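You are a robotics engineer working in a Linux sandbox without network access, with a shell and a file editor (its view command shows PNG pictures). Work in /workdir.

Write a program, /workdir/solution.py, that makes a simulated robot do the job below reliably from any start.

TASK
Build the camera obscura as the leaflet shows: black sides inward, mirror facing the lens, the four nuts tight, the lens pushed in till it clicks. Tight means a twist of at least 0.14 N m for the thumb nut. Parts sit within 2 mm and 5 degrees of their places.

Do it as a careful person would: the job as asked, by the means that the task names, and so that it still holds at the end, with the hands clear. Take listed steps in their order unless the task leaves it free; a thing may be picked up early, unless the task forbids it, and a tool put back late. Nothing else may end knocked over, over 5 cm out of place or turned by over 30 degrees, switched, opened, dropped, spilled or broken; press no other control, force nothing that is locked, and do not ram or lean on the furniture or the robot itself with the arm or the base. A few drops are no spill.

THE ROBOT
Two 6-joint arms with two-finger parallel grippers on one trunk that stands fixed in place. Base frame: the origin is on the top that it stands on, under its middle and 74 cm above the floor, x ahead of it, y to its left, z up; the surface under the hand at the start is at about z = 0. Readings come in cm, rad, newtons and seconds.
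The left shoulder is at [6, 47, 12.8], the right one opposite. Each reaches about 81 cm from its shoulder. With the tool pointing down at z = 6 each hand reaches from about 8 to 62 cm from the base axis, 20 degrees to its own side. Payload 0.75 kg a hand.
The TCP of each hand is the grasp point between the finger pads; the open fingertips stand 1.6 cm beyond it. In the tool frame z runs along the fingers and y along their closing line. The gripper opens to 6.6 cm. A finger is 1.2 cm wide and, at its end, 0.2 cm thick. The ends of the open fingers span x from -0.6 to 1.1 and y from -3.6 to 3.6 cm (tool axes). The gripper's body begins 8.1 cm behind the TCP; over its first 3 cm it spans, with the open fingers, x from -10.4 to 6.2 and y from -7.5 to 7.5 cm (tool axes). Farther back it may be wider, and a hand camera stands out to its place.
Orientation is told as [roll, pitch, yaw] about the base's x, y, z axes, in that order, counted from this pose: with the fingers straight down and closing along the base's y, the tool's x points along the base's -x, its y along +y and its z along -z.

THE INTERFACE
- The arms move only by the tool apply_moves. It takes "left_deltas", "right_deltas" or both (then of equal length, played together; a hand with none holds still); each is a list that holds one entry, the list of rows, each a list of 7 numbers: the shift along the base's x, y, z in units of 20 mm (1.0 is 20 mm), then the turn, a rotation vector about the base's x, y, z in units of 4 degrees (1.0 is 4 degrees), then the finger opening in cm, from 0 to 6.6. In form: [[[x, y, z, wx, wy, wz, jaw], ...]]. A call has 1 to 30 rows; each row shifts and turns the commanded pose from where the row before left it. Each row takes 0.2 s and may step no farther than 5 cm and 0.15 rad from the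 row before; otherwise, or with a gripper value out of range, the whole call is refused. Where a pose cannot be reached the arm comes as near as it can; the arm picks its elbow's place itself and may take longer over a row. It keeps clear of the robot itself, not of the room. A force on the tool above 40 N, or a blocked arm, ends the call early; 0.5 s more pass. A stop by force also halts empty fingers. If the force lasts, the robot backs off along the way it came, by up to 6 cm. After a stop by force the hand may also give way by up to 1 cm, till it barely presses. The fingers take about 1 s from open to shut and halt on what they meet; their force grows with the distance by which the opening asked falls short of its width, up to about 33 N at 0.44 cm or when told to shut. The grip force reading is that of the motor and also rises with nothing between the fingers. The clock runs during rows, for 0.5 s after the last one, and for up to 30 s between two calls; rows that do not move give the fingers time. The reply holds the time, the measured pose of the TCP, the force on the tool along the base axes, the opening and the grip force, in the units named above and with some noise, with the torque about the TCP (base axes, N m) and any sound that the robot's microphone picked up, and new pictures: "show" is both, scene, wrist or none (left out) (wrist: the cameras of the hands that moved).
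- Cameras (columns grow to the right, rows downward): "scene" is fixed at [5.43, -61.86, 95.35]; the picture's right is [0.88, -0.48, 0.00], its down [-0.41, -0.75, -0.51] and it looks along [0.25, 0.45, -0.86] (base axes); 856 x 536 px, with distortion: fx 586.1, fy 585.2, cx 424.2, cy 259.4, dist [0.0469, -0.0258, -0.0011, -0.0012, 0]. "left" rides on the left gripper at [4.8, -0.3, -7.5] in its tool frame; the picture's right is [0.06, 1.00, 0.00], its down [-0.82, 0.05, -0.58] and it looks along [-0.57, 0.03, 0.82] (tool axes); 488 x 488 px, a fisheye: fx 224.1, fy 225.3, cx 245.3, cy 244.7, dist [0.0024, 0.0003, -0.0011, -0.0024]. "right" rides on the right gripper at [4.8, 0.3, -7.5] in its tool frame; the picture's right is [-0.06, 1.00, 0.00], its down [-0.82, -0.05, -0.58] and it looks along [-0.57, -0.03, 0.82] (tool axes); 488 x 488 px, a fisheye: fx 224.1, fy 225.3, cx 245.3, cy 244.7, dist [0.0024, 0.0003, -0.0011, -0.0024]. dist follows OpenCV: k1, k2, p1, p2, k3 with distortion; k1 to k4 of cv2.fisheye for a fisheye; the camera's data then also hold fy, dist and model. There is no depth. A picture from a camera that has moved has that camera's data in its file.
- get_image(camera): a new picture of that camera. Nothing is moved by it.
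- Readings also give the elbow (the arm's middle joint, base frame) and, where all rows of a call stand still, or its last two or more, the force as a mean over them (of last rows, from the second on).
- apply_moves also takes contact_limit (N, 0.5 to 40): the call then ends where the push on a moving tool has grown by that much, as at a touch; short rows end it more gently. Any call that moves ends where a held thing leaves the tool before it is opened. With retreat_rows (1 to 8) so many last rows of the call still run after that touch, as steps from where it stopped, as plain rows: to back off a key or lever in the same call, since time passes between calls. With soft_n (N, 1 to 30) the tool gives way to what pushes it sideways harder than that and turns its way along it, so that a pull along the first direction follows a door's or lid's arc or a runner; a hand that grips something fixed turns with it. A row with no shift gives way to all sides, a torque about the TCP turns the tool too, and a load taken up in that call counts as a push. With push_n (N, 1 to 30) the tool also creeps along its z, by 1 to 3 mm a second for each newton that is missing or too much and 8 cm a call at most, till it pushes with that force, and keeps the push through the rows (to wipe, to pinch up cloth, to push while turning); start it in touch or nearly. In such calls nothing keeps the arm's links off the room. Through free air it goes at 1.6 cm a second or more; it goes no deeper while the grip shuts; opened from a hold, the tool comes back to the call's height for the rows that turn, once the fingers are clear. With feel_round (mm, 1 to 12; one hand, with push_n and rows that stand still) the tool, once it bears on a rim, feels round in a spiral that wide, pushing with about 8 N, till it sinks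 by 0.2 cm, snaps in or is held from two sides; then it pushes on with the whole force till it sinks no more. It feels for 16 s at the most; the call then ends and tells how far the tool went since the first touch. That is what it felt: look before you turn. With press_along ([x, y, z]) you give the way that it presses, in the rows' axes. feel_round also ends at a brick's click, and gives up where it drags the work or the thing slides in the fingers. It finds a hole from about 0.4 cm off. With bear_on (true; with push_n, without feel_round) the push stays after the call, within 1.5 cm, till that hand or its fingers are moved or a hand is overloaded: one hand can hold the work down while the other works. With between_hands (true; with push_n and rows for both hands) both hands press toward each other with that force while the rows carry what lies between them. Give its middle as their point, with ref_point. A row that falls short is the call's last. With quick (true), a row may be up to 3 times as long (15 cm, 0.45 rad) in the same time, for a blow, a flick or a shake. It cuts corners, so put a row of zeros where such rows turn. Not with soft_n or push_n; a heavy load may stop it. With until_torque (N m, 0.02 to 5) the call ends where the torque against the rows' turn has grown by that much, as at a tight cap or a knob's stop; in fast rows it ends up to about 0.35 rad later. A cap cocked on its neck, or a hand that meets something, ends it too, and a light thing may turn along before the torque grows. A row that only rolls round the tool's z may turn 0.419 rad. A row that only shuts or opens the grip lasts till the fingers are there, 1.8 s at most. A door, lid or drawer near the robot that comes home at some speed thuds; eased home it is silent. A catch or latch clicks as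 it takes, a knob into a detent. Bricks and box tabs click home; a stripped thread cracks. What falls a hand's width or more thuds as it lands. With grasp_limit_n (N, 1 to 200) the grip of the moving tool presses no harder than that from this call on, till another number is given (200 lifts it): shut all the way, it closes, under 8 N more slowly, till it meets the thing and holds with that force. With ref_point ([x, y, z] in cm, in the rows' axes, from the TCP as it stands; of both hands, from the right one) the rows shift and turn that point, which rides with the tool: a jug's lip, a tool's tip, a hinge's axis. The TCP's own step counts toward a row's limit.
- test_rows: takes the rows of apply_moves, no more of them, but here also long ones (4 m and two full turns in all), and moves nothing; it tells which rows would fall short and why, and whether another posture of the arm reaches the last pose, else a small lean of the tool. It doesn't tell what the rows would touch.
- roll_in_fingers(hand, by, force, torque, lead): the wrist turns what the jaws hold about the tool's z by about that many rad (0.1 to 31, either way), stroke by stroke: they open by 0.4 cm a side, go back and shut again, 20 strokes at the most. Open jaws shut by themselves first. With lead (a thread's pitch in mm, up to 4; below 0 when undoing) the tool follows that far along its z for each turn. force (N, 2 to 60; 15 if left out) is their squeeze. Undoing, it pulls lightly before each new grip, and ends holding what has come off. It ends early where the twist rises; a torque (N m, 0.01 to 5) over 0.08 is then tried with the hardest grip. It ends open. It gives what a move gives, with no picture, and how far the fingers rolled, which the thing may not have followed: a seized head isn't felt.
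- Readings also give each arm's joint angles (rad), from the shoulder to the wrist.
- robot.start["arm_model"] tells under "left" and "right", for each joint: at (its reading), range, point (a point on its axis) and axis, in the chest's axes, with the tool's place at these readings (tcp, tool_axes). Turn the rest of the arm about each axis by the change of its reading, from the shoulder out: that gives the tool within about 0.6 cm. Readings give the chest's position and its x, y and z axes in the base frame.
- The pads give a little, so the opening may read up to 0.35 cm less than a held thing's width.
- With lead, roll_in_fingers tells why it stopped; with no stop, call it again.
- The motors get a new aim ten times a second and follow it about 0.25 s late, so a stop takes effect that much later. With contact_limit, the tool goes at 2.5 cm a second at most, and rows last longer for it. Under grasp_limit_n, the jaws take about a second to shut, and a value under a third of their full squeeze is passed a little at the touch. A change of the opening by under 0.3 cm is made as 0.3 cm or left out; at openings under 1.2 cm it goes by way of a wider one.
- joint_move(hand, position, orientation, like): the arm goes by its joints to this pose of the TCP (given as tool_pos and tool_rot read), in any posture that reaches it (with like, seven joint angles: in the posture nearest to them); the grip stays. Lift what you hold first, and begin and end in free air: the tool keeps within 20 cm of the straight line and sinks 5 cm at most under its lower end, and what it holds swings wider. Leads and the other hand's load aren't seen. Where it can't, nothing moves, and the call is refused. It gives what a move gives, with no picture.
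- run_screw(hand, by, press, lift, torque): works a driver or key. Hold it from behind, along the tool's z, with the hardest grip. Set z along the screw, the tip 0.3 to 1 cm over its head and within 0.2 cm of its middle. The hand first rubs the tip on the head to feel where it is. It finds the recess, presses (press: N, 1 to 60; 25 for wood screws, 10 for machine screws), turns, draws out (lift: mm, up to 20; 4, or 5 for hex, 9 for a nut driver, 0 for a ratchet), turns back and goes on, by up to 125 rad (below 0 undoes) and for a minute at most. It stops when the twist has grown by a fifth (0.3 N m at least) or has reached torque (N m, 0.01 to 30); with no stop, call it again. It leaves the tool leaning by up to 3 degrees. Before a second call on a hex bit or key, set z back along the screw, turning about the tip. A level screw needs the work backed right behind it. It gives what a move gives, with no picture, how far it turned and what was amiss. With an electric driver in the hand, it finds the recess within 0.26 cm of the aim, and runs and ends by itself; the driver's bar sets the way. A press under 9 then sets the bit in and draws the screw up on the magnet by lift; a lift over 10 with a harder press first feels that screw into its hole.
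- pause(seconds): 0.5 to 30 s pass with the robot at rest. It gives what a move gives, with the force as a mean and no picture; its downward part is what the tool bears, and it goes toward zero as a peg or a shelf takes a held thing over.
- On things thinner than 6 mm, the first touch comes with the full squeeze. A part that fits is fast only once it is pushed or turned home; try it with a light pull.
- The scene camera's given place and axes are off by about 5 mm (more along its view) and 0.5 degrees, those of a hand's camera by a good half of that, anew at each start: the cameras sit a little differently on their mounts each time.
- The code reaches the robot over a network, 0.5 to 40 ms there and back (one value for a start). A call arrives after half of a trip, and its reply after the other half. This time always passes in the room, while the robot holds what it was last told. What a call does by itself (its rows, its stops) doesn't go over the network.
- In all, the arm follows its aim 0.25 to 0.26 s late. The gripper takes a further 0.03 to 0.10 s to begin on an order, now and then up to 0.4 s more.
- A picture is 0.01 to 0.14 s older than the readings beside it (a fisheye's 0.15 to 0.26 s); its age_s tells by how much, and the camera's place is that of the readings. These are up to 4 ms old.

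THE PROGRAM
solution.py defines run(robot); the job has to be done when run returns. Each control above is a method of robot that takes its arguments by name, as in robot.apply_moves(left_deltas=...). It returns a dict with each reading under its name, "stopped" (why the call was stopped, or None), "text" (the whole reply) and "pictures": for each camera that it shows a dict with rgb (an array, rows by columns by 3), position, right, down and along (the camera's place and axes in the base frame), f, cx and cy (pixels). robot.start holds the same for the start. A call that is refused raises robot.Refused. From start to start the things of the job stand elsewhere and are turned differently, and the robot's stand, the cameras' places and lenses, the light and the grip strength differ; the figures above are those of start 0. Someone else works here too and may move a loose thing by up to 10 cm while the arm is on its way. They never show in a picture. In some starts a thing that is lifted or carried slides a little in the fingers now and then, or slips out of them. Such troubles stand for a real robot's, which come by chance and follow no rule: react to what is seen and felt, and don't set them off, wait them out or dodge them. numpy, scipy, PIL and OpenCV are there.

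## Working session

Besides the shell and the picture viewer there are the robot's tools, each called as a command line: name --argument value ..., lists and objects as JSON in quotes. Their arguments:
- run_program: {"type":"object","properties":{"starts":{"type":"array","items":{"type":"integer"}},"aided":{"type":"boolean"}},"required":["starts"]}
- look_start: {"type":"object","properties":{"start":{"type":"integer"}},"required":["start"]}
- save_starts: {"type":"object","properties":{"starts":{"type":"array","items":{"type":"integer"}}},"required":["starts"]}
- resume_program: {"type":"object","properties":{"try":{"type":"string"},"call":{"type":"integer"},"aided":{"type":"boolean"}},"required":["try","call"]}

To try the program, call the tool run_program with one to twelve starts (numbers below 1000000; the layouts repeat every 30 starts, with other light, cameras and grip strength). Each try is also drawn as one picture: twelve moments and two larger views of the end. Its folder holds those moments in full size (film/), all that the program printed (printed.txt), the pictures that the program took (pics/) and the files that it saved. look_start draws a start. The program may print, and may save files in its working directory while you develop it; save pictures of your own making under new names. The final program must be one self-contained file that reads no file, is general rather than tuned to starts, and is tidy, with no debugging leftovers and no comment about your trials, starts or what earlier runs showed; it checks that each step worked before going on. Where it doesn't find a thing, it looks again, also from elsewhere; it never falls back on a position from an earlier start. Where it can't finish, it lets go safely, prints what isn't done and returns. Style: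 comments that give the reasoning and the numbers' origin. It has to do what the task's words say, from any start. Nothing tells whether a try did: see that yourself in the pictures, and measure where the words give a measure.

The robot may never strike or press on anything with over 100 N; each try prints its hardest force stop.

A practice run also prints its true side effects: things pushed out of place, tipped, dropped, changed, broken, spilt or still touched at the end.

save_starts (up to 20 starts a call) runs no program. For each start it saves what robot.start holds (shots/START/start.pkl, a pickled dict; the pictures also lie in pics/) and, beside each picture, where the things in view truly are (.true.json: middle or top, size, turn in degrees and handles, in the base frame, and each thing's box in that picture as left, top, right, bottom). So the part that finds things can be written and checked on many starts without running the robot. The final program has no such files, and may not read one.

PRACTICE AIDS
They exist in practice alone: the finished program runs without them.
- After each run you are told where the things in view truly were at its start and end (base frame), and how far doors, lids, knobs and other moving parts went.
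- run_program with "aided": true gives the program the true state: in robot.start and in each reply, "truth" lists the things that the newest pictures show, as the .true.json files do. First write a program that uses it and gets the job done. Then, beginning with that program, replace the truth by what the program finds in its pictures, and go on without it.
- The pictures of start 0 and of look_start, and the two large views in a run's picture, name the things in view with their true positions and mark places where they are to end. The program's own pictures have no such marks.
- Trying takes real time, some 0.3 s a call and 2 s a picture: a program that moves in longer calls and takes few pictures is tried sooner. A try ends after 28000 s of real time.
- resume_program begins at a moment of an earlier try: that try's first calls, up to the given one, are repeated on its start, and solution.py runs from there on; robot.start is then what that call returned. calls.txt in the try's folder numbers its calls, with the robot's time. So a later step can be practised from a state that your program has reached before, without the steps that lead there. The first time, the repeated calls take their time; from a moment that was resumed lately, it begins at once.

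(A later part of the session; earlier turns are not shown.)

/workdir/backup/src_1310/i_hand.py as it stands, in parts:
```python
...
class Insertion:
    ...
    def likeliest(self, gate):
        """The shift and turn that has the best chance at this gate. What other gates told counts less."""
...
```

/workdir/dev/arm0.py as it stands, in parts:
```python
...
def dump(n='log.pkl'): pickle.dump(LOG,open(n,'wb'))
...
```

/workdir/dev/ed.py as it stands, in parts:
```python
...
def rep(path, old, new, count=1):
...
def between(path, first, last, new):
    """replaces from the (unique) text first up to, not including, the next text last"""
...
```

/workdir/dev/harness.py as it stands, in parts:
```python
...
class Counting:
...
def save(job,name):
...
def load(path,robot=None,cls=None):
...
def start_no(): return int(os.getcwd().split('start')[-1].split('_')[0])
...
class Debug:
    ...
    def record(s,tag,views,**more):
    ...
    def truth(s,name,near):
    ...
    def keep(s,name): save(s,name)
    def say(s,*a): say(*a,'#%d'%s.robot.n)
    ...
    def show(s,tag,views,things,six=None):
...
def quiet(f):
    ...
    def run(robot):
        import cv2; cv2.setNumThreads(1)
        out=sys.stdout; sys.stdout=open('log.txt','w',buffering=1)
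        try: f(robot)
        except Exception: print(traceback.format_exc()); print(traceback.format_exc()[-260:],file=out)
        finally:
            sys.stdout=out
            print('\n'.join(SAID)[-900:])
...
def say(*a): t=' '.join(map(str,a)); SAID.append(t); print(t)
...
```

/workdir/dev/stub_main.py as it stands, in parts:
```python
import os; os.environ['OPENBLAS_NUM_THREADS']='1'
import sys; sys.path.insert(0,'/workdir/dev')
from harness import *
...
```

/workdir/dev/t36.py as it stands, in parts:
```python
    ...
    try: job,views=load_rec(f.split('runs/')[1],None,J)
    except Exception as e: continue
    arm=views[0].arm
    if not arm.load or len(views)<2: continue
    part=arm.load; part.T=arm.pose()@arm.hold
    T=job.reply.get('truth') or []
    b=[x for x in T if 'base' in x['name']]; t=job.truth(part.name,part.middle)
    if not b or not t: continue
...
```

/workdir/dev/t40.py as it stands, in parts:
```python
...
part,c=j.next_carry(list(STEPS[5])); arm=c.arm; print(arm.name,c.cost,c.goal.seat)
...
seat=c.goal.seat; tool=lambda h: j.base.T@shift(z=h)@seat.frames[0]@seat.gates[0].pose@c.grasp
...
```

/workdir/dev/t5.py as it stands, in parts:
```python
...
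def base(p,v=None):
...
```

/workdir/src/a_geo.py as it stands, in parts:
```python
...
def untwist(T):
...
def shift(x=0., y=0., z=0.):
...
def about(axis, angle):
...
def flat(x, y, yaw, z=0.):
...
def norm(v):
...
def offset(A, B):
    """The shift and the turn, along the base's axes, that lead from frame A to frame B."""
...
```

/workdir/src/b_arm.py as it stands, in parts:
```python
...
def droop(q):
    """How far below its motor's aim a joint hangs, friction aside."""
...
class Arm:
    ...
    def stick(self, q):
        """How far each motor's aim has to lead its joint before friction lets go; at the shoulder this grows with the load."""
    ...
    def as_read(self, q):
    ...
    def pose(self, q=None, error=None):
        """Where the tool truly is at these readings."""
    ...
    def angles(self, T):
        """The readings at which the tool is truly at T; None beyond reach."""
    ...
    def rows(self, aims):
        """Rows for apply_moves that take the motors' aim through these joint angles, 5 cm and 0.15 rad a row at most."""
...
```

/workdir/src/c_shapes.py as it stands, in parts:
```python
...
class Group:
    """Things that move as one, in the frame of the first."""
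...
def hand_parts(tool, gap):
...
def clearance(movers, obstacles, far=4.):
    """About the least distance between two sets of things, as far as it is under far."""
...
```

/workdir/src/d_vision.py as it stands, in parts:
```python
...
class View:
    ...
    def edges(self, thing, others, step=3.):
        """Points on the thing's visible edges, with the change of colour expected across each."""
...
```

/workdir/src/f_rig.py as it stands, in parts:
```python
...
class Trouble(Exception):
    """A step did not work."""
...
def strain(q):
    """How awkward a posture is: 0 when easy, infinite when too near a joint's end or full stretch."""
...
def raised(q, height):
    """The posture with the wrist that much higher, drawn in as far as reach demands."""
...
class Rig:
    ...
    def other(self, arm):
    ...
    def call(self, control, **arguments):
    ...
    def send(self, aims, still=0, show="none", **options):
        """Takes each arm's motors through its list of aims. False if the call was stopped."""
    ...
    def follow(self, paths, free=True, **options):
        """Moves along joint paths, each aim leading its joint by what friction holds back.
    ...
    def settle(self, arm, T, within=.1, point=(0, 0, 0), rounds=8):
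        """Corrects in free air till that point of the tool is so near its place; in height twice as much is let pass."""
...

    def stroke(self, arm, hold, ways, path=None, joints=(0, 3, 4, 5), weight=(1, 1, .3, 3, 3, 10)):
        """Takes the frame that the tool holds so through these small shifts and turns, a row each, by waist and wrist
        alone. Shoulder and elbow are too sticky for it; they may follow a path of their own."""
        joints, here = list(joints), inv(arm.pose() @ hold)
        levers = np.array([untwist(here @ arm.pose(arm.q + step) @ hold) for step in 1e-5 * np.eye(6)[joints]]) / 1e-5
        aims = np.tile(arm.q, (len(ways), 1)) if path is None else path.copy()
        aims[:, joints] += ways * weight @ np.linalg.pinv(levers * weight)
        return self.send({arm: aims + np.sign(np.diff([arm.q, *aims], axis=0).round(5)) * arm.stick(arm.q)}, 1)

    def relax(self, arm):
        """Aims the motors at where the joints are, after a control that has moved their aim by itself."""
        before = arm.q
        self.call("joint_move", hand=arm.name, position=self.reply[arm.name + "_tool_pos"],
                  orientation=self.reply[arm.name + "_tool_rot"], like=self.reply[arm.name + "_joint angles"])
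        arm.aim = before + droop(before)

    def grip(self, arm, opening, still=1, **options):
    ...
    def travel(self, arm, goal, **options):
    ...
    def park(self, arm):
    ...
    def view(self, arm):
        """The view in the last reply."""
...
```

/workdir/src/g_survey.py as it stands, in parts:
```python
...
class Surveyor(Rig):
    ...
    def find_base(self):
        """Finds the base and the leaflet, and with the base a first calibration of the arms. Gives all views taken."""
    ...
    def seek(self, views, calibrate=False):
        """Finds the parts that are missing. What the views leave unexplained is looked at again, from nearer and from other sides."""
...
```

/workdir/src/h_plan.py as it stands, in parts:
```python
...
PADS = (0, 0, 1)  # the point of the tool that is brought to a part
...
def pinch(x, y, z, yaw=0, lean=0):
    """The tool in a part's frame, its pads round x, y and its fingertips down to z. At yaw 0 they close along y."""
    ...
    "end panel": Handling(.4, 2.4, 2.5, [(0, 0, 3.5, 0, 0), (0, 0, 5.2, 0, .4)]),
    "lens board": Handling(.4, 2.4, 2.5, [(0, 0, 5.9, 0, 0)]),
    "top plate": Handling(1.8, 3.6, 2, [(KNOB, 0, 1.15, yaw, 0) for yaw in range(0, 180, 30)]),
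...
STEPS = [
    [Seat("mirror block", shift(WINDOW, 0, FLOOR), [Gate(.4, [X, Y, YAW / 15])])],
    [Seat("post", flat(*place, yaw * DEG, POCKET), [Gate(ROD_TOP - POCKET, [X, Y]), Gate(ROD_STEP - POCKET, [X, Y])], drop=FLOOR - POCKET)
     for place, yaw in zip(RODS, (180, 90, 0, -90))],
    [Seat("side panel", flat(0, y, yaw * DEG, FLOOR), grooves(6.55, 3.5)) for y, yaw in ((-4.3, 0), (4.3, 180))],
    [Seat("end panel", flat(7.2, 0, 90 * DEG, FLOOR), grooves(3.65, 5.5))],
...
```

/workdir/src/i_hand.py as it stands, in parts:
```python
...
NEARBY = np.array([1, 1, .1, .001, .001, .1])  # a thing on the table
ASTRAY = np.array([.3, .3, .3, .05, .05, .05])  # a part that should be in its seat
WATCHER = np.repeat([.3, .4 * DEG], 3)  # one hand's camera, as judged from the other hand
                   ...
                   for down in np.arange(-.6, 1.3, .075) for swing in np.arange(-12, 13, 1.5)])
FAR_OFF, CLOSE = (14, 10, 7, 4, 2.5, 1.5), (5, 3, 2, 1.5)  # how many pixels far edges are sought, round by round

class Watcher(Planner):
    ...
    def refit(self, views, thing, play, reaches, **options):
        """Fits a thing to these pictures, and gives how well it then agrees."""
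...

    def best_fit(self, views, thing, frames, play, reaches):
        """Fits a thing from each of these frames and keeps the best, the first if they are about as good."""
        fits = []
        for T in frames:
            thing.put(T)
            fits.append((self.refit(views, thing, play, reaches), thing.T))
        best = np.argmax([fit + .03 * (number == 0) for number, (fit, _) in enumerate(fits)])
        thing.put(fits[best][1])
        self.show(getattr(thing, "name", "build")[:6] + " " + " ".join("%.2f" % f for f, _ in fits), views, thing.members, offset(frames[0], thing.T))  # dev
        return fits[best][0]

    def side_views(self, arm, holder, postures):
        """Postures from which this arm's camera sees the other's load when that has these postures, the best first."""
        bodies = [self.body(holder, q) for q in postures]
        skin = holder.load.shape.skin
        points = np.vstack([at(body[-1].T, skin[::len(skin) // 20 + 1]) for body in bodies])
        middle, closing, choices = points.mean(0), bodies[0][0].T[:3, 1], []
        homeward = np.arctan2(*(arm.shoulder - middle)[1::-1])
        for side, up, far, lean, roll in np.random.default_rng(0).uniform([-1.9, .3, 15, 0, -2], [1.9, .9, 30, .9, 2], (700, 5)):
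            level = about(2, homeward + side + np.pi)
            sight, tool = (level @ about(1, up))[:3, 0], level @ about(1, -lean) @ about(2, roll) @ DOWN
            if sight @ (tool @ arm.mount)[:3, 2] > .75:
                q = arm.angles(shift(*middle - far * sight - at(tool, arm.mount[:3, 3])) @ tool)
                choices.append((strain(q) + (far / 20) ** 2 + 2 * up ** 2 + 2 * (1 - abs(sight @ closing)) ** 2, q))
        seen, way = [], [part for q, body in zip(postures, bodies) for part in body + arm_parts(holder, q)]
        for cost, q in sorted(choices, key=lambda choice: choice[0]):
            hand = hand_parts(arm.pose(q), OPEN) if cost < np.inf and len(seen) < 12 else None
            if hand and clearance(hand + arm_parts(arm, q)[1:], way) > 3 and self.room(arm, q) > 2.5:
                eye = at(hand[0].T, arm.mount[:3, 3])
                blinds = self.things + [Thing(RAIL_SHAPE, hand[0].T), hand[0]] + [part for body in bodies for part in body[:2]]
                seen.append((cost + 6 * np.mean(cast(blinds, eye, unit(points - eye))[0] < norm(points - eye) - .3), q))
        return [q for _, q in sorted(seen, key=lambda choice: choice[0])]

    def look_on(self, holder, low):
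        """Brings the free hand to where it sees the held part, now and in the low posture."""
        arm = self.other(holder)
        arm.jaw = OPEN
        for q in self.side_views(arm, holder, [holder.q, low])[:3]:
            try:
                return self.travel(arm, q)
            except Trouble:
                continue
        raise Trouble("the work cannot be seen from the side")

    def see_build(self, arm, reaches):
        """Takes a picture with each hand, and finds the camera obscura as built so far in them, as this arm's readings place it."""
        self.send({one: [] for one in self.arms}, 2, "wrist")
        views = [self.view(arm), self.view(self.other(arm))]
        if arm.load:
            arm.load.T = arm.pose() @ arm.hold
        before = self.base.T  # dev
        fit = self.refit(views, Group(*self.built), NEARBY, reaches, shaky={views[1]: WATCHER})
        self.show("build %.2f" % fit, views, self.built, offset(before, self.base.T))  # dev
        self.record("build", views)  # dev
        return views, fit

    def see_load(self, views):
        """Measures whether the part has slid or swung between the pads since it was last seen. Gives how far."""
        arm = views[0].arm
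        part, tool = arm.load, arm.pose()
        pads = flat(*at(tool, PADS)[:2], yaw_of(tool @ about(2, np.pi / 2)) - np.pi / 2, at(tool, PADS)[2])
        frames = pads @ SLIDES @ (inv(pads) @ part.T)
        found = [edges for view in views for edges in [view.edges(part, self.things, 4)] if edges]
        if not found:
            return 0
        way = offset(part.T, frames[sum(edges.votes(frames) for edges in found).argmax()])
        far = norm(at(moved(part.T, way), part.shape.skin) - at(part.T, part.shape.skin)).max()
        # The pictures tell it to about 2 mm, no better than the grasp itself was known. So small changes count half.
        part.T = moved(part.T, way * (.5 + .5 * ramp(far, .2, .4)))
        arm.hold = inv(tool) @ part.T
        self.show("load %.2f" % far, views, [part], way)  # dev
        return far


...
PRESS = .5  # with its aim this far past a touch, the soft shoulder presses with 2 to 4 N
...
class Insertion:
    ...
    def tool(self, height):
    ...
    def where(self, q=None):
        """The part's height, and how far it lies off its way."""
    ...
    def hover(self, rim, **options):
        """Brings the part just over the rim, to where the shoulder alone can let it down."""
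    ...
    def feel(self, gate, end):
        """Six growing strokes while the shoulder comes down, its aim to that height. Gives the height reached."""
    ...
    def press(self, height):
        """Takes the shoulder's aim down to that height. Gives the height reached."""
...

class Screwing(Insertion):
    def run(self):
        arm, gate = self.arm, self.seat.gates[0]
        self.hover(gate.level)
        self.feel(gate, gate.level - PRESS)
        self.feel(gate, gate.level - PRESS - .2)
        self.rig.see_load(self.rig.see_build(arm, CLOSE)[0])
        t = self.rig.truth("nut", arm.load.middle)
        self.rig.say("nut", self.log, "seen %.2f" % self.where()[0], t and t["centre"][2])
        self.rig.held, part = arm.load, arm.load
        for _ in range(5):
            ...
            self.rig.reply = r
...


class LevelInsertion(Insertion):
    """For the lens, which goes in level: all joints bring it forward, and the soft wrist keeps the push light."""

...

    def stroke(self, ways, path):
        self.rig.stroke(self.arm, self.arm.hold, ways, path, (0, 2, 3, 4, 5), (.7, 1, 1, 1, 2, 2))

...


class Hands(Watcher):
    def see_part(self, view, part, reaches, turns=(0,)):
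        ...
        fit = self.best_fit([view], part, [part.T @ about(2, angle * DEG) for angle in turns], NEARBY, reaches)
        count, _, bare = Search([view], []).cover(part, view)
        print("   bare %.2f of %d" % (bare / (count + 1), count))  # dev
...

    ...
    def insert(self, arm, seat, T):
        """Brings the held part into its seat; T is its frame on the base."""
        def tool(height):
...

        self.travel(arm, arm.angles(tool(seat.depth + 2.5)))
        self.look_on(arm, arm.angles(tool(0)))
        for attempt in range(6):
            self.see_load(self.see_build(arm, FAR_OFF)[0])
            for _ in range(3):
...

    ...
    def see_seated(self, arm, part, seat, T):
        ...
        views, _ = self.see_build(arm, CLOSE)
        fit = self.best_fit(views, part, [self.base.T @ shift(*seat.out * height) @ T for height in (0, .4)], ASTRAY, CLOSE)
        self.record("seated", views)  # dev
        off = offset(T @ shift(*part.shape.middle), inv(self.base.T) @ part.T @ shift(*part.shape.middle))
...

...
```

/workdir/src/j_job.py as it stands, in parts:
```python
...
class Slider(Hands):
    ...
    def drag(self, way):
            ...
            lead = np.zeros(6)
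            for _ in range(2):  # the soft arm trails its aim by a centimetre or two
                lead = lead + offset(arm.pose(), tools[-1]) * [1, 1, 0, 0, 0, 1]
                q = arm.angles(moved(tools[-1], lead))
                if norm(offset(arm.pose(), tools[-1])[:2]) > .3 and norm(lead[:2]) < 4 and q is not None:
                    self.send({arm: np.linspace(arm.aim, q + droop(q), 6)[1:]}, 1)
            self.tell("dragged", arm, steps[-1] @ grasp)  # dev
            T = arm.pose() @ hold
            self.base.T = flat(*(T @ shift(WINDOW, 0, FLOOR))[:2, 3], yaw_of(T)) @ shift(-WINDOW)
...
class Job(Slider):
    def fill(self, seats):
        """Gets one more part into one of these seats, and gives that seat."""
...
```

View /workdir/a.png

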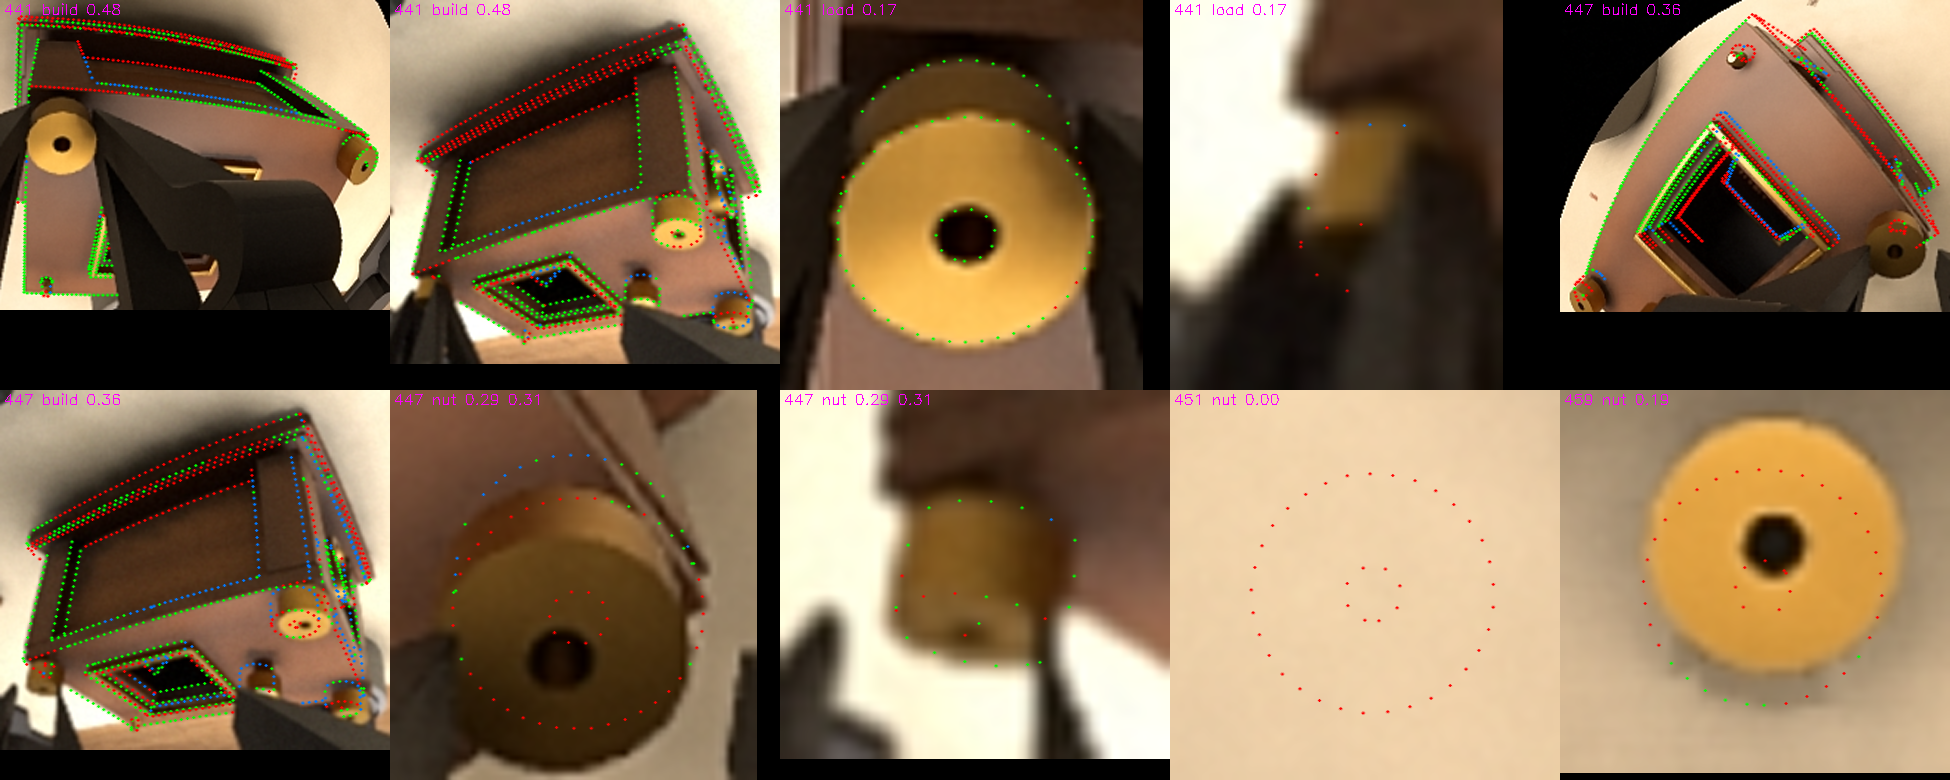

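```bash
cd /workdir; cat > /tmp/p1.py <<'E'
import sys; sys.path.insert(0,'/workdir/dev')
from ed import *
P='/workdir/src/i_hand.py'
rep(P,'''FAR_OFF, CLOSE =''','''# How a thing on the table may have been nudged.
NUDGES = np.array([flat(x, y, yaw * DEG) for x in np.arange(-1.2, 1.21, .1) for y in np.arange(-1.2, 1.21, .1) for yaw in (0, -1.5, 1.5, -3, 3)])
FAR_OFF, CLOSE =''')
rep(P,'''    def side_views(self''','''    def likeliest(self, views, thing, frames, step):
        """Of many frames for a thing, the one that puts most of its edges, sampled every so many pixels, on the pictures' edges."""
        others = self.things + [arm.load for arm in self.arms if arm.load]
        found = [edges for view in views for member in thing.members for edges in [view.edges(member, others, step)] if edges]
        votes = sum(edges.votes(frames @ (inv(thing.T) @ edges.thing.T)) for edges in found)
        return frames[votes.argmax()] if found else thing.T

    def side_views(self''')
rep(P,'''        found = [edges for view in views for edges in [view.edges(part, self.things, 4)] if edges]
        if not found:
            return 0
        way = offset(part.T, frames[sum(edges.votes(frames) for edges in found).argmax()])
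''','''        way = offset(part.T, self.likeliest(views, part, frames, 4))
''')
rep(P,'''uniform([-1.9, .3, 15, 0, -2], [1.9, .9, 30, .9, 2], (700, 5))''','''uniform([-1.9, .2, 15, 0, -2], [1.9, .9, 38, .9, 2], (1000, 5))''')
rep(P,'''        raise Trouble("the work cannot be seen from the side")
''','''        self.park(arm)  # the working hand's own camera has to do
''')
between(P,'    def see_build(self','    def see_load(self','''    def fit_build(self, views, reaches, *more):
        """Finds the camera obscura as built so far in the views of both hands, as the readings of the first one place it."""
        build, watcher = Group(*self.built, *more), {views[1]: WATCHER}
        fit = self.refit(views, build, NEARBY, reaches, shaky=watcher)
        if fit < .5:  # a narrow search can settle on the wrong one of two like edges
            fit = self.best_fit(views, build, [build.T, self.likeliest(views[:1], build, build.T @ NUDGES, 12)], NEARBY, CLOSE, shaky=watcher)
        return fit

    def see_build(self, arm, reaches):
        """Takes a picture with each hand, and finds the build in them."""
        self.send({one: [] for one in self.arms}, 2, "wrist")
        views = [self.view(arm), self.view(self.other(arm))]
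        if arm.load:
            arm.load.T = arm.pose() @ arm.hold
        before = self.base.T  # dev
        fit = self.fit_build(views, reaches)
        self.show("build %.2f" % fit, views, self.built, offset(before, self.base.T))  # dev
        self.record("build", views)  # dev
        return views, fit

''')
rep(P,'''def best_fit(self, views, thing, frames, play, reaches):''','''def best_fit(self, views, thing, frames, play, reaches, **options):''')
rep(P,'''self.refit(views, thing, play, reaches), thing.T))''','''self.refit(views, thing, play, reaches, **options), thing.T))''')
rep(P,'''        count, _, bare = Search''','''        if fit < .45:  # a shadow's edge may have drawn the fit aside
            level = part.T @ part.pivot
            fit = self.best_fit([view], part, [part.T, self.likeliest([view], part, level @ NUDGES @ inv(part.pivot), 5)], NEARBY, CLOSE)
        count, _, bare = Search''')
rep(P,'''        fit = self.best_fit(views, part, [self.base.T @ shift(*seat.out * height) @ T for height in (0, .4)], ASTRAY, CLOSE)
''','''        for _ in range(2):
            fit = self.best_fit(views, part, [self.base.T @ shift(*seat.out * height) @ T for height in (0, .4)], ASTRAY, CLOSE)
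            if fit > .4:
                break
            part.T = self.base.T @ shift(*seat.out * .2) @ T  # the hand may see too little of the build without it
            self.fit_build(views, FAR_OFF, part)
''')
between(P,'class Screwing(Insertion):','class LevelInsertion(','''ROLL = np.eye(6)[5]
WOUND = 2.85  # the roll joint's reach to either side, less a margin


class Screwing(Insertion):
    """Runs a nut down by long rolls of the wrist alone; the other joints keep their aims and so hold the hand over the rod."""
    SQUEEZE = 20

    def roll(self, end, step=.4, **options):
        """Turns the last joint to that reading. False if the call was stopped."""
        arm = self.arm
        count = int(abs(end - arm.aim[5]) / step) + 1
        row = [0, 0, 0, *arm.as_read(arm.aim)[:3, 2] * (end - arm.aim[5]) / count / (4 * DEG), arm.jaw]
        reply = self.rig.call("apply_moves", **{arm.name + "_deltas": [[row] * count]}, quick=True, **options)
        arm.aim = arm.q + droop(arm.q) if reply["stopped"] else np.r_[arm.aim[:5], end]
        h, off = self.where()  # dev
        t = self.rig.truth("nut", self.way(0)[:3, 3])  # dev
        print("   roll %.2f q5 %.3f h %.2f off %s T %s gap %.2f grip %s z %s clock %s %s" % (end, arm.q[5], h, ((arm.pose() @ arm.hold)[:2, 3] - self.way(0)[:2, 3]) * 10, reply[arm.name + "_wrist_torque"], arm.gap, reply[arm.name + "_grip_force"], t and (t["centre"][2], t["turn"] if "turn" in t else ""), reply["clock"], reply["stopped"] or ""), [l for l in reply["text"].split("\\n") if "heard" in l or "reach" in l], flush=True)  # dev
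        return not reply["stopped"]

    def run(self):
        arm, gate = self.arm, self.seat.gates[0]
        self.hover(gate.level)
        self.feel(gate, gate.level - PRESS)
        self.feel(gate, gate.level - PRESS - .2)
        self.roll(WOUND, .3, show="scene")
        height = self.where()[0]
        lifted = self.press(height + 1.6)
        self.rig.say("nut", self.log, "h %.2f lifted %.2f" % (height, lifted))
        if lifted > height + .25:
            return False
        self.rig.send({arm: [arm.q + droop(arm.q)]})
        arm.width = 0
        for k in range(14):
            self.rig.grip(arm, 3.1)
            self.roll(-WOUND)
            self.rig.grip(arm, 0, grasp_limit_n=self.SQUEEZE)
            if not self.roll(WOUND, until_torque=.2, show="scene"):
                break
        self.rig.say("strokes", k, self.rig.reply[arm.name + "_wrist_torque"], "h %.2f" % self.where()[0])
        for _ in range(2):
            self.rig.grip(arm, 3.1)
            self.roll(max(arm.q[5] - 1, -WOUND))
            self.rig.grip(arm, 0, grasp_limit_n=self.SQUEEZE)
            for _ in range(4):
                self.roll(arm.aim[5] + .02, .01)
            self.roll(arm.aim[5] + .5, .04, show="scene")
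            self.rig.say("slip", self.rig.reply[arm.name + "_wrist_torque"][2], "%.3f" % (arm.aim[5] - arm.q[5]))
        self.rig.grip(arm, 3.1, grasp_limit_n=200)
        return True


''')
rep(P,'''        self.travel(arm, arm.angles(tool(seat.depth + 2.5)))
        self.look_on(arm, arm.angles(tool(0)))
        for attempt in range(6):
''','''        if seat.name != "nut":  # a rolling hand needs all the room round it
            self.travel(arm, arm.angles(tool(seat.depth + 2.5)))
            self.look_on(arm, arm.angles(tool(0)))
        for attempt in range(6):
            if seat.name == "nut":  # with the wrist wound up, the first roll takes the nut almost a turn onto the thread
                T = T @ about(2, arm.angles(tool(0))[5] + WOUND - .05)
                self.travel(arm, arm.angles(tool(seat.depth + 2.5)))
''')
rep('/workdir/src/h_plan.py','[(0, 0, 5.9, 0, 0)]','[(0, 0, 6, 0, 0)]')
H='/workdir/dev/harness.py'
rep(H,'''        except Exception: print(traceback.format_exc()); print(traceback.format_exc()[-260:],file=out)''','''        except Exception as e:
            print(traceback.format_exc()); print(traceback.format_exc()[-200:],file=out)
            tb=e.__traceback__; job=None
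            while tb:
                x=tb.tb_frame.f_locals.get('self'); job=x if hasattr(x,'arms') else job; tb=tb.tb_next
            if job: save(job,'fail')''')
rep(H,"[-900:]","[-600:]")
E
python /tmp/p1.py; cat dev/ed.py; cd src; python -c "import j_job"; cd ../dev; python t40.py | head -6; python - <<'E'
import json,glob
print(json.load(open(sorted(glob.glob('/workdir/shots/0/pics/*scene*true*'))[0]))[0] if 0 else open(sorted(glob.glob('/workdir/shots/0/**/*true*',recursive=True))[0]).read()[:500])
E
```

```text
"""safe replace: from ed import rep; rep('src/x.py', old, new)"""
def rep(path, old, new, count=1):
    path=path if path.startswith('/') else '/workdir/'+path
    s=open(path).read()
    assert old and s.count(old)==count, (s.count(old), old[:80])
    open(path,'w').write(s.replace(old,new))
def between(path, first, last, new):
    """replaces from the (unique) text first up to, not including, the next text last"""
    path=path if path.startswith('/') else '/workdir/'+path
    s=open(path).read()
    assert first and s.count(first)==1, (s.count(first), first)
    a=s.index(first); b=s.index(last,a+1) if last else len(s)
    open(path,'w').write(s[:a]+new+s[b:])
right 5.548424244690621e-06 <h_plan.Seat object at 0x7f21b3cd8d50>
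[ 1.32  0.31  1.37 -0.05  1.47  0.01] [18.24 -4.98 12.24] [-0.23 -0.97  0.04]
12 0.7704663276672363
27
21
18
{"time_s": 0.0, "things": [{"name": "camera base", "centre": [25.4, -7.8, 5.5], "size": [19.0, 12.8, 11.0], "yaw": -3.0, "tilt": 0, "foot_top_z": [0.0, 11.0], "box": [-4, -2, 173, 190]}, {"name": "mirror block", "centre": [30.5, -53.0, 3.1], "size": [5.4, 5.4, 6.2], "yaw": -109.0, "tilt": 0, "foot_top_z": [0.0, 6.2]}, {"name": "grooved post", "centre": [55.8, 18.9, 4.0], "size": [2.2, 2.2, 8.0], "yaw": -66.0, "tilt": 0, "foot_top_z": [0.0, 8.0], "box": [253, 271, 275, 317]}, {"name": "grooved po
```

```bash
cd /workdir; sed -i 's/t\["turn"\] if "turn" in t else ""/t["yaw"], t["tilt"]/' src/i_hand.py; cat > solution.py <<'E'
import os; os.environ['OPENBLAS_NUM_THREADS']='1'
import sys; sys.path.insert(0,'/workdir/dev')
from harness import *
from j_job import *
class J(Job,Debug): pass
def ident(j):
    arm=j.left; j.park(j.right); arm.jaw=0; best=None
    for x in range(10,40,3):
        for y in range(10,40,3):
            q=arm.angles(flat(x,y,-1.0,1.9)@DOWN@about(1,.3))
            if strain(q)<.1:
                r=clearance(hand_parts(arm.pose(q),1),j.things+j.fixed,10)
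                if best is None or r>best[0]: best=(r,q)
    q=best[1]; j.travel(arm,raised(q,3)); j.follow({arm:np.array([q])}); rows=[]
    base=q+droop(q)+np.array([0,.08,.02,0,0,0]); j.send({arm:np.linspace(arm.aim,base,8)[1:]},3)
    for i,s in enumerate([.03,.04,.03,.06,.06,.06]):
        for sg in (1,-1,0):
            j.send({arm:[base+sg*s*np.eye(6)[i]]},5); r=j.reply
            rows.append((arm.aim.copy(),arm.q.copy(),r['left_mean force'],r['left_wrist_torque']))
    pickle.dump(rows,open('ident.pkl','wb'))
    j.send({arm:np.linspace(arm.aim,raised(q,4),6)[1:]}); j.park(arm)
@quiet
def run(robot):
    j=J(Counting(robot)); j.seek(j.find_base(),calibrate=True); j.built=[j.base]; j.keep('survey')
    n=start_no(); Screwing.SQUEEZE={24:12,18:20,11:200,6:20}[n]
    if n in (24,6): ident(j)
    seats=list(STEPS[6])
    for _ in range(2): seats.remove(j.fill(seats))
E
```

```text
(no output)
```

run_program --starts '[24,18,11,6]' --aided true

```text
start 24: the program ran to its end; ended at 184 s after 47 calls; force stops 10, the hardest at 54 N; side effects: none; picture: runs/053_start24/film.png
truly, at the start (base frame, cm): camera base middle [17.8, -8.7, 5.5], turned -102.0 degrees; mirror block middle [27.6, -45.2, 3.1], turned -94.0 degrees; grooved post middle [26.8, 5.2, 4.0], turned 148.0 degrees; grooved post middle [36.1, -16.0, 4.0], turned 80.0 degrees; grooved post middle [13.9, 19.2, 4.0], turned -11.0 degrees; grooved post middle [35.9, 9.7, 4.0], turned -45.0 degrees; side panel middle [7.9, 9.7, 4.6], turned -60.0 degrees; side panel middle [18.5, 13.3, 4.6], turned -90.0 degrees; end panel middle [26.6, 17.8, 4.6], turned -88.0 degrees; lens board middle [6.7, 29.8, 4.6], turned -56.0 degrees; top plate middle [21.8, -31.9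, 1.4], turned -165.0 degrees; frosted screen middle [-4.3, -29.0, 0.7], turned -68.0 degrees; viewing hood middle [22.8, -59.9, 2.8], turned -81.0 degrees; thumb nut middle [37.3, -22.9, 0.6], turned 71.0 degrees; thumb nut middle [-1.7, -21.6, 0.6], turned 85.0 degrees; thumb nut middle [30.9, -19.6, 0.6], turned -100.0 degrees
truly, at the end (base frame, cm): camera base middle [17.8, -8.7, 5.5], turned -102.0 degrees; mirror block middle [27.6, -45.2, 3.1], turned -94.0 degrees; grooved post middle [26.8, 5.2, 4.0], turned 148.0 degrees; grooved post middle [36.1, -16.0, 4.0], turned 80.0 degrees; grooved post middle [13.9, 19.2, 4.0], turned -11.0 degrees; grooved post middle [35.9, 9.7, 4.0], turned -45.0 degrees; side panel middle [7.9, 9.7, 4.6], turned -60.0 degrees; side panel middle [18.5, 13.3, 4.6], turned -90.0 degrees; end panel middle [26.6, 17.8, 4.6], turned -88.0 degrees; lens board middle [6.7, 29.8, 4.6], turned -56.0 degrees; top plate middle [21.8, -31.9, 1.4], turned -165.0 degrees; frosted screen middle [-4.3, -29.0, 0.7], turned -68.0 degrees; viewing hood middle [22.8, -59.9, 2.8], turned -81.0 degrees; thumb nut middle [37.3, -22.9, 0.6], turned 71.0 degrees; thumb nut middle [-1.7, -21.6, 0.6], turned 85.0 degrees; thumb nut middle [30.9, -19.6, 0.6], turned -100.0 degrees
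e 19, in ident
    rows.append((arm.aim.copy(),arm.q.copy(),r['left_mean force'],r['left_wrist_torque']))
                                             ~^^^^^^^^^^^^^^^^^^^
KeyError: 'left_mean force'

start 18: the program ran to its end; ended at 154 s after 40 calls; force stops 0; side effects: obscura nut0 is still touched; picture: runs/053_start18/film.png
truly, at the start (base frame, cm): camera base middle [20.2, 9.3, 5.5], turned 1.0 degrees; mirror block middle [19.4, -30.7, 3.1], turned -88.0 degrees; grooved post middle [41.1, 26.8, 4.0], turned 87.0 degrees; grooved post middle [46.3, 30.2, 4.0], turned -71.0 degrees; grooved post middle [46.5, 44.5, 4.0], turned -107.0 degrees; grooved post middle [33.3, 31.2, 4.0], turned 92.0 degrees; side panel middle [21.8, 28.5, 4.6], turned -94.0 degrees; side panel middle [32.7, 20.5, 4.6], turned -88.0 degrees; end panel middle [28.3, 39.6, 4.6], turned -52.0 degrees; lens board middle [10.4, 32.5, 4.6], turned -120.0 degrees; top plate middle [26.2, -11.3, 1.4], turned 12.0 degrees; frosted screen middle [60.4, -32.4, 0.7], turned -169.0 degrees; viewing hood middle [44.1, -20.1, 2.8], turned 72.0 degrees; thumb nut middle [32.9, 50.7, 0.6], turned 65.0 degrees; thumb nut middle [38.9, 1.6, 0.6], turned -131.0 degrees; thumb nut middle [37.3, 10.8, 0.6], turned 77.0 degrees
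truly, at the end (base frame, cm): camera base middle [20.5, 9.4, 5.9], turned 0.0 degrees; mirror block middle [19.4, -30.7, 3.1], turned -88.0 degrees; grooved post middle [41.1, 26.8, 4.0], turned 87.0 degrees; grooved post middle [46.3, 30.2, 4.0], turned -71.0 degrees; grooved post middle [46.5, 44.5, 4.0], turned -107.0 degrees; grooved post middle [33.3, 31.2, 4.0], turned 92.0 degrees; side panel middle [21.8, 28.5, 4.6], turned -94.0 degrees; side panel middle [32.7, 20.5, 4.6], turned -88.0 degrees; end panel middle [28.3, 39.6, 4.6], turned -52.0 degrees; lens board middle [10.4, 32.5, 4.6], turned -120.0 degrees; top plate middle [26.2, -11.3, 1.4], turned 12.0 degrees; frosted screen middle [60.4, -32.4, 0.7], turned -169.0 degrees; viewing hood middle [44.1, -20.1, 2.8], turned 72.0 degrees; thumb nut middle [27.4, 13.7, 11.8], turned -147.0 degrees; thumb nut middle [38.9, 1.6, 0.6], turned -131.0 degrees; thumb nut middle [37.3, 10.8, 0.6], turned 77.0 degrees
                          ~~~~~~~~~^^^^^^^^^^^^^^
  File "/workdir/src/f_rig.py", line 138, in line
    raise Trouble("a straight move is out of reach")
f_rig.Trouble: a straight move is out of reach

nut  0.52 0.45 h 0.32 lifted 0.93 #40
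nut l 3 False  0.52 0.45 h 0.93 #40

start 11: the program ran to its end; ended at 154 s after 42 calls; force stops 0; side effects: obscura nut2 is still touched; picture: runs/053_start11/film.png
truly, at the start (base frame, cm): camera base middle [25.6, 3.8, 5.5], turned -9.0 degrees; mirror block middle [18.1, -28.9, 3.1], turned -91.0 degrees; grooved post middle [47.3, 5.7, 4.0], turned -33.0 degrees; grooved post middle [47.2, 30.7, 4.0], turned -141.0 degrees; grooved post middle [8.3, 9.7, 4.0], turned 28.0 degrees; grooved post middle [11.2, 26.6, 4.0], turned -64.0 degrees; side panel middle [25.8, 25.3, 4.6], turned -97.0 degrees; side panel middle [35.2, 22.5, 4.6], turned -82.0 degrees; end panel middle [37.2, 37.5, 4.6], turned -81.0 degrees; lens board middle [20.4, 37.7, 4.6], turned -102.0 degrees; top plate middle [33.4, -25.9, 1.4], turned -177.0 degrees; frosted screen middle [44.7, -40.1, 0.7], turned 22.0 degrees; viewing hood middle [48.3, -7.8, 2.8], turned -98.0 degrees; thumb nut middle [44.9, -17.2, 0.6], turned -105.0 degrees; thumb nut middle [13.2, -15.7, 0.6], turned -120.0 degrees; thumb nut middle [24.2, -12.7, 0.6], turned -24.0 degrees
truly, at the end (base frame, cm): camera base middle [25.6, 3.7, 5.7], turned -8.0 degrees; mirror block middle [18.1, -28.9, 3.1], turned -91.0 degrees; grooved post middle [47.3, 5.7, 4.0], turned -33.0 degrees; grooved post middle [47.2, 30.7, 4.0], turned -141.0 degrees; grooved post middle [8.3, 9.7, 4.0], turned 28.0 degrees; grooved post middle [11.2, 26.6, 4.0], turned -64.0 degrees; side panel middle [25.8, 25.3, 4.6], turned -97.0 degrees; side panel middle [35.2, 22.5, 4.6], turned -82.0 degrees; end panel middle [37.2, 37.5, 4.6], turned -81.0 degrees; lens board middle [20.4, 37.7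, 4.6], turned -102.0 degrees; top plate middle [33.4, -25.9, 1.4], turned -177.0 degrees; frosted screen middle [44.7, -40.1, 0.7], turned 22.0 degrees; viewing hood middle [48.3, -7.8, 2.8], turned -98.0 degrees; thumb nut middle [44.9, -17.2, 0.6], turned -105.0 degrees; thumb nut middle [13.2, -15.7, 0.6], turned -120.0 degrees; thumb nut middle [18.0, 0.5, 11.5], turned -96.0 degrees
                          ~~~~~~~~~^^^^^^^^^^^^^^
  File "/workdir/src/f_rig.py", line 138, in line
    raise Trouble("a straight move is out of reach")
f_rig.Trouble: a straight move is out of reach

nut  0.70 0.67 h 0.48 lifted 0.84 #42
nut r 3 False  0.70 0.67 h 0.84 #42

start 6: the program ran to its end; ended at 150 s after 40 calls; force stops 8, the hardest at 60 N; side effects: none; picture: runs/053_start6/film.png
truly, at the start (base frame, cm): camera base middle [21.1, 21.5, 5.5], turned 61.0 degrees; mirror block middle [25.4, -22.6, 3.1], turned -98.0 degrees; grooved post middle [37.7, 28.0, 4.0], turned -172.0 degrees; grooved post middle [43.0, 64.2, 4.0], turned -109.0 degrees; grooved post middle [39.7, 22.1, 4.0], turned -142.0 degrees; grooved post middle [30.7, 46.4, 4.0], turned 35.0 degrees; side panel middle [24.2, 42.5, 4.6], turned -98.0 degrees; side panel middle [35.5, 38.1, 4.6], turned -88.0 degrees; end panel middle [41.0, 51.7, 4.6], turned -68.0 degrees; lens board middle [27.5, 54.3, 4.6], turned -82.0 degrees; top plate middle [23.5, -5.3, 1.4], turned 91.0 degrees; frosted screen middle [41.3, -25.4, 0.7], turned -27.0 degrees; viewing hood middle [51.1, -11.7, 2.8], turned 92.0 degrees; thumb nut middle [50.3, 37.4, 0.6], turned 34.0 degrees; thumb nut middle [41.9, 12.0, 0.6], turned -132.0 degrees; thumb nut middle [50.0, 20.3, 0.6], turned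 33.0 degrees
truly, at the end (base frame, cm): camera base middle [21.1, 21.5, 5.5], turned 61.0 degrees; mirror block middle [25.4, -22.6, 3.1], turned -98.0 degrees; grooved post middle [37.7, 28.0, 4.0], turned -172.0 degrees; grooved post middle [43.0, 64.2, 4.0], turned -109.0 degrees; grooved post middle [39.7, 22.1, 4.0], turned -142.0 degrees; grooved post middle [30.7, 46.4, 4.0], turned 35.0 degrees; side panel middle [24.2, 42.5, 4.6], turned -98.0 degrees; side panel middle [35.5, 38.1, 4.6], turned -88.0 degrees; end panel middle [41.0, 51.7, 4.6], turned -68.0 degrees; lens board middle [27.5, 54.3, 4.6], turned -82.0 degrees; top plate middle [23.5, -5.3, 1.4], turned 91.0 degrees; frosted screen middle [41.3, -25.4, 0.7], turned -27.0 degrees; viewing hood middle [51.1, -11.7, 2.8], turned 92.0 degrees; thumb nut middle [50.3, 37.4, 0.6], turned 34.0 degrees; thumb nut middle [41.9, 12.0, 0.6], turned -132.0 degrees; thumb nut middle [50.0, 20.3, 0.6], turned 33.0 degrees
e 19, in ident
    rows.append((arm.aim.copy(),arm.q.copy(),r['left_mean force'],r['left_wrist_torque']))
                                             ~^^^^^^^^^^^^^^^^^^^
KeyError: 'left_mean force'
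```

```bash
cd /workdir; grep -h -B6 -A2 "roll" runs/053_start18/log.txt runs/053_start11/log.txt | cut -c1-220; grep -c . runs/053_start6/log.txt; grep "stop" runs/053_start6/log.txt | head -3 | cut -c1-250; tail -5 runs/053_start18/calls.txt | cut -c1-200
```

```text
    33 load 0.13 mm [ 0.2 -0.6  0.8] deg [1.4 0.4 0. ]
    35 build 0.84 mm [ 0.5 -0.4  0.2] deg [ 0. -0. -0.]
    35 load 0.06 mm [-0.1  0.3 -0. ] deg [ 2.9  0.8 -0. ]
    36    hover h 1.19 [ 0.8 -0.1  0.  -0.3  0.2 -0.1]  Fz -0.7 gap 1.96
    37   gate 0.8 feel h 0.52 off mm [1.7 0.2 0. ] deg [ 0.  -0.3  0.1] Fz 7.2 gap 1.94
    38   gate 0.8 feel h 0.45 off mm [ 2.6 -0.3  0. ] deg [ 0.3 -0.6  0.1] Fz 14.8 gap 1.94
   roll 2.85 q5 2.829 h 0.32 off [ 3.22 -0.12] T [0.21, -0.02, 0.0] gap 1.94 grip 32.8 z (11.2, -148.0, 0) clock 153.3  []
nut  0.52 0.45 h 0.32 lifted 0.93 #40
nut l 3 False  0.52 0.45 h 0.93 #40
--
    33 load 0.27 mm [0.8 1.3 2.2] deg [ 0.  0. -0.]
    37 build 0.80 mm [-0.1  0.5  0.5] deg [ 0.   0.  -0.1]
    37 load 0.17 mm [0.4 0.6 1.5] deg [-0.  0.  0.]
    38    hover h 0.96 [-0.3  0.2 -0.  -0.1  0.3  0. ]  Fz 2.2 gap 1.95
    39   gate 0.8 feel h 0.70 off mm [-1.   0.3 -0. ] deg [0.1 0.1 0. ] Fz 1.5 gap 1.93
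    40   gate 0.8 feel h 0.67 off mm [-1.4  1.4 -0. ] deg [-0.1 -0.  -0.1] Fz 5.0 gap 1.93
   roll 2.85 q5 2.832 h 0.48 off [-2.2   2.18] T [-0.18, 0.08, 0.02] gap 1.95 grip 25.5 z (11.2, -95.0, 0) clock 152.6  []
nut  0.70 0.67 h 0.48 lifted 0.84 #42
nut r 3 False  0.70 0.67 h 0.84 #42
22
   stop: stopped in row 9 (left hand): the force on the tool passed its limit at 44 N (the readings are from after the stop); the commanded pose is now the measured one []
   stop: stopped in row 3 (left hand): the force on the tool passed its limit at 45 N (the readings are from after the stop); the commanded pose is now the measured one []
   stop: stopped in row 4 (left hand): the force on the tool passed its limit at 40 N (the readings are from after the stop); the commanded pose is now the measured one []
36 137.8 s apply_moves
37 143.4 s apply_moves
38 148.9 s apply_moves
39 153.3 s apply_moves
40 154.2 s apply_moves
```

```bash
cd /workdir; cat > /tmp/p1.py <<'E'
import sys; sys.path.insert(0,'/workdir/dev')
from ed import *
P='/workdir/src/i_hand.py'
between(P,'''    def run(self):
        arm, gate = self.arm, self.seat.gates[0]
        self.hover(gate.level)''','class LevelInsertion(','''    def caught(self):
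        """Whether the nut resists when the hand tugs it to and fro, along the closing line, with 2 or 3 N."""
        arm, aim, places = self.arm, self.arm.aim, []
        for side in (1, -1):
            self.rig.send({arm: [aim + self.rig.levers(arm, EYE, [side * 2 * Y])[0]]}, 1)
            places.append(arm.pose()[:3, 3])
        self.rig.send({arm: [aim]})
        self.log += " tug %.2f" % norm(places[0] - places[1])  # dev
        return norm(places[0] - places[1]) < 1

    def run(self):
        arm, gate = self.arm, self.seat.gates[0]
        self.hover(gate.level)
        if self.feel(gate, gate.level - PRESS) > gate.level - .15:
            self.feel(gate, gate.level - PRESS - .1)
        self.roll(WOUND, .3, show="scene")
        self.rig.send({arm: [arm.q + droop(arm.q)]})
        if not self.caught():
            self.press(gate.level + 1)
            self.roll(-WOUND)
            return False
        arm.width, arm.hold = 0, inv(pinch(0, 0, .2))
        for k in range(14):
            arm.jaw = 3.1
            self.rig.grip(arm, 3.1)
            self.roll(-WOUND + .05)
            q = arm.angles(self.tool(.2))
            self.rig.settle(arm, arm.pose(np.r_[q[:5], arm.q[5]]), .15, PADS, 3)
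            self.rig.grip(arm, 0, grasp_limit_n=self.SQUEEZE)
            if not self.roll(WOUND, until_torque=.2, show="scene"):
                break
        self.rig.say("strokes", k, self.rig.reply[arm.name + "_wrist_torque"], "h %.2f" % self.where()[0])
        for _ in range(2):
            self.rig.grip(arm, 3.1)
            self.roll(max(arm.q[5] - 1, -WOUND))
            self.rig.grip(arm, 0, grasp_limit_n=self.SQUEEZE)
            for _ in range(4):
                self.roll(arm.aim[5] + .02, .01)
            self.roll(arm.aim[5] + .5, .04, show="scene")
            self.rig.say("slip", self.rig.reply[arm.name + "_wrist_torque"][2], "%.3f" % (arm.aim[5] - arm.q[5]))
        self.rig.grip(arm, 3.1, grasp_limit_n=200)
        return True


''')
P='/workdir/src/f_rig.py'
between(P,'    def stroke(self, arm, hold','    def relax(','''    def levers(self, arm, hold, ways, joints=(0, 3, 4, 5), weight=(1, 1, .3, 3, 3, 10)):
        """The turns of these joints, by default waist and wrist, that shift and turn the frame that the tool holds in these ways."""
        steps, here = np.eye(6)[list(joints)], inv(arm.pose() @ hold)
        levers = np.array([untwist(here @ arm.pose(arm.q + step) @ hold) for step in 1e-5 * steps]) / 1e-5
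        return np.multiply(ways, weight) @ np.linalg.pinv(levers * weight) @ steps

    def stroke(self, arm, hold, ways, path=None, **options):
        """Takes the frame that the tool holds through small shifts and turns, a row each.
        Shoulder and elbow are too sticky for that; they may follow a path of their own."""
        aims = (arm.q if path is None else path) + self.levers(arm, hold, ways, **options)
        return self.send({arm: aims + np.sign(np.diff([arm.q, *aims], axis=0).round(5)) * arm.stick(arm.q)}, 1)

''')
rep('/workdir/src/i_hand.py','ways, path, (0, 2, 3, 4, 5), (.7, 1, 1, 1, 2, 2))','ways, path, joints=(0, 2, 3, 4, 5), weight=(.7, 1, 1, 1, 2, 2))')
S='/workdir/solution.py'
rep(S,'np.array([0,.08,.02,0,0,0])','np.array([0,.045,.012,0,0,0])')
rep(S,'[.03,.04,.03,.06,.06,.06]','[.03,.012,.012,.08,.03,.06]')
rep(S,"r['left_mean force']","r['left_wrist_force']")
rep(S,"[base+sg*s*np.eye(6)[i]]},5)","[base+sg*s*np.eye(6)[i]]},2)")
E
python /tmp/p1.py; cd src; python -c "import j_job"
```

```text
(no output)
```

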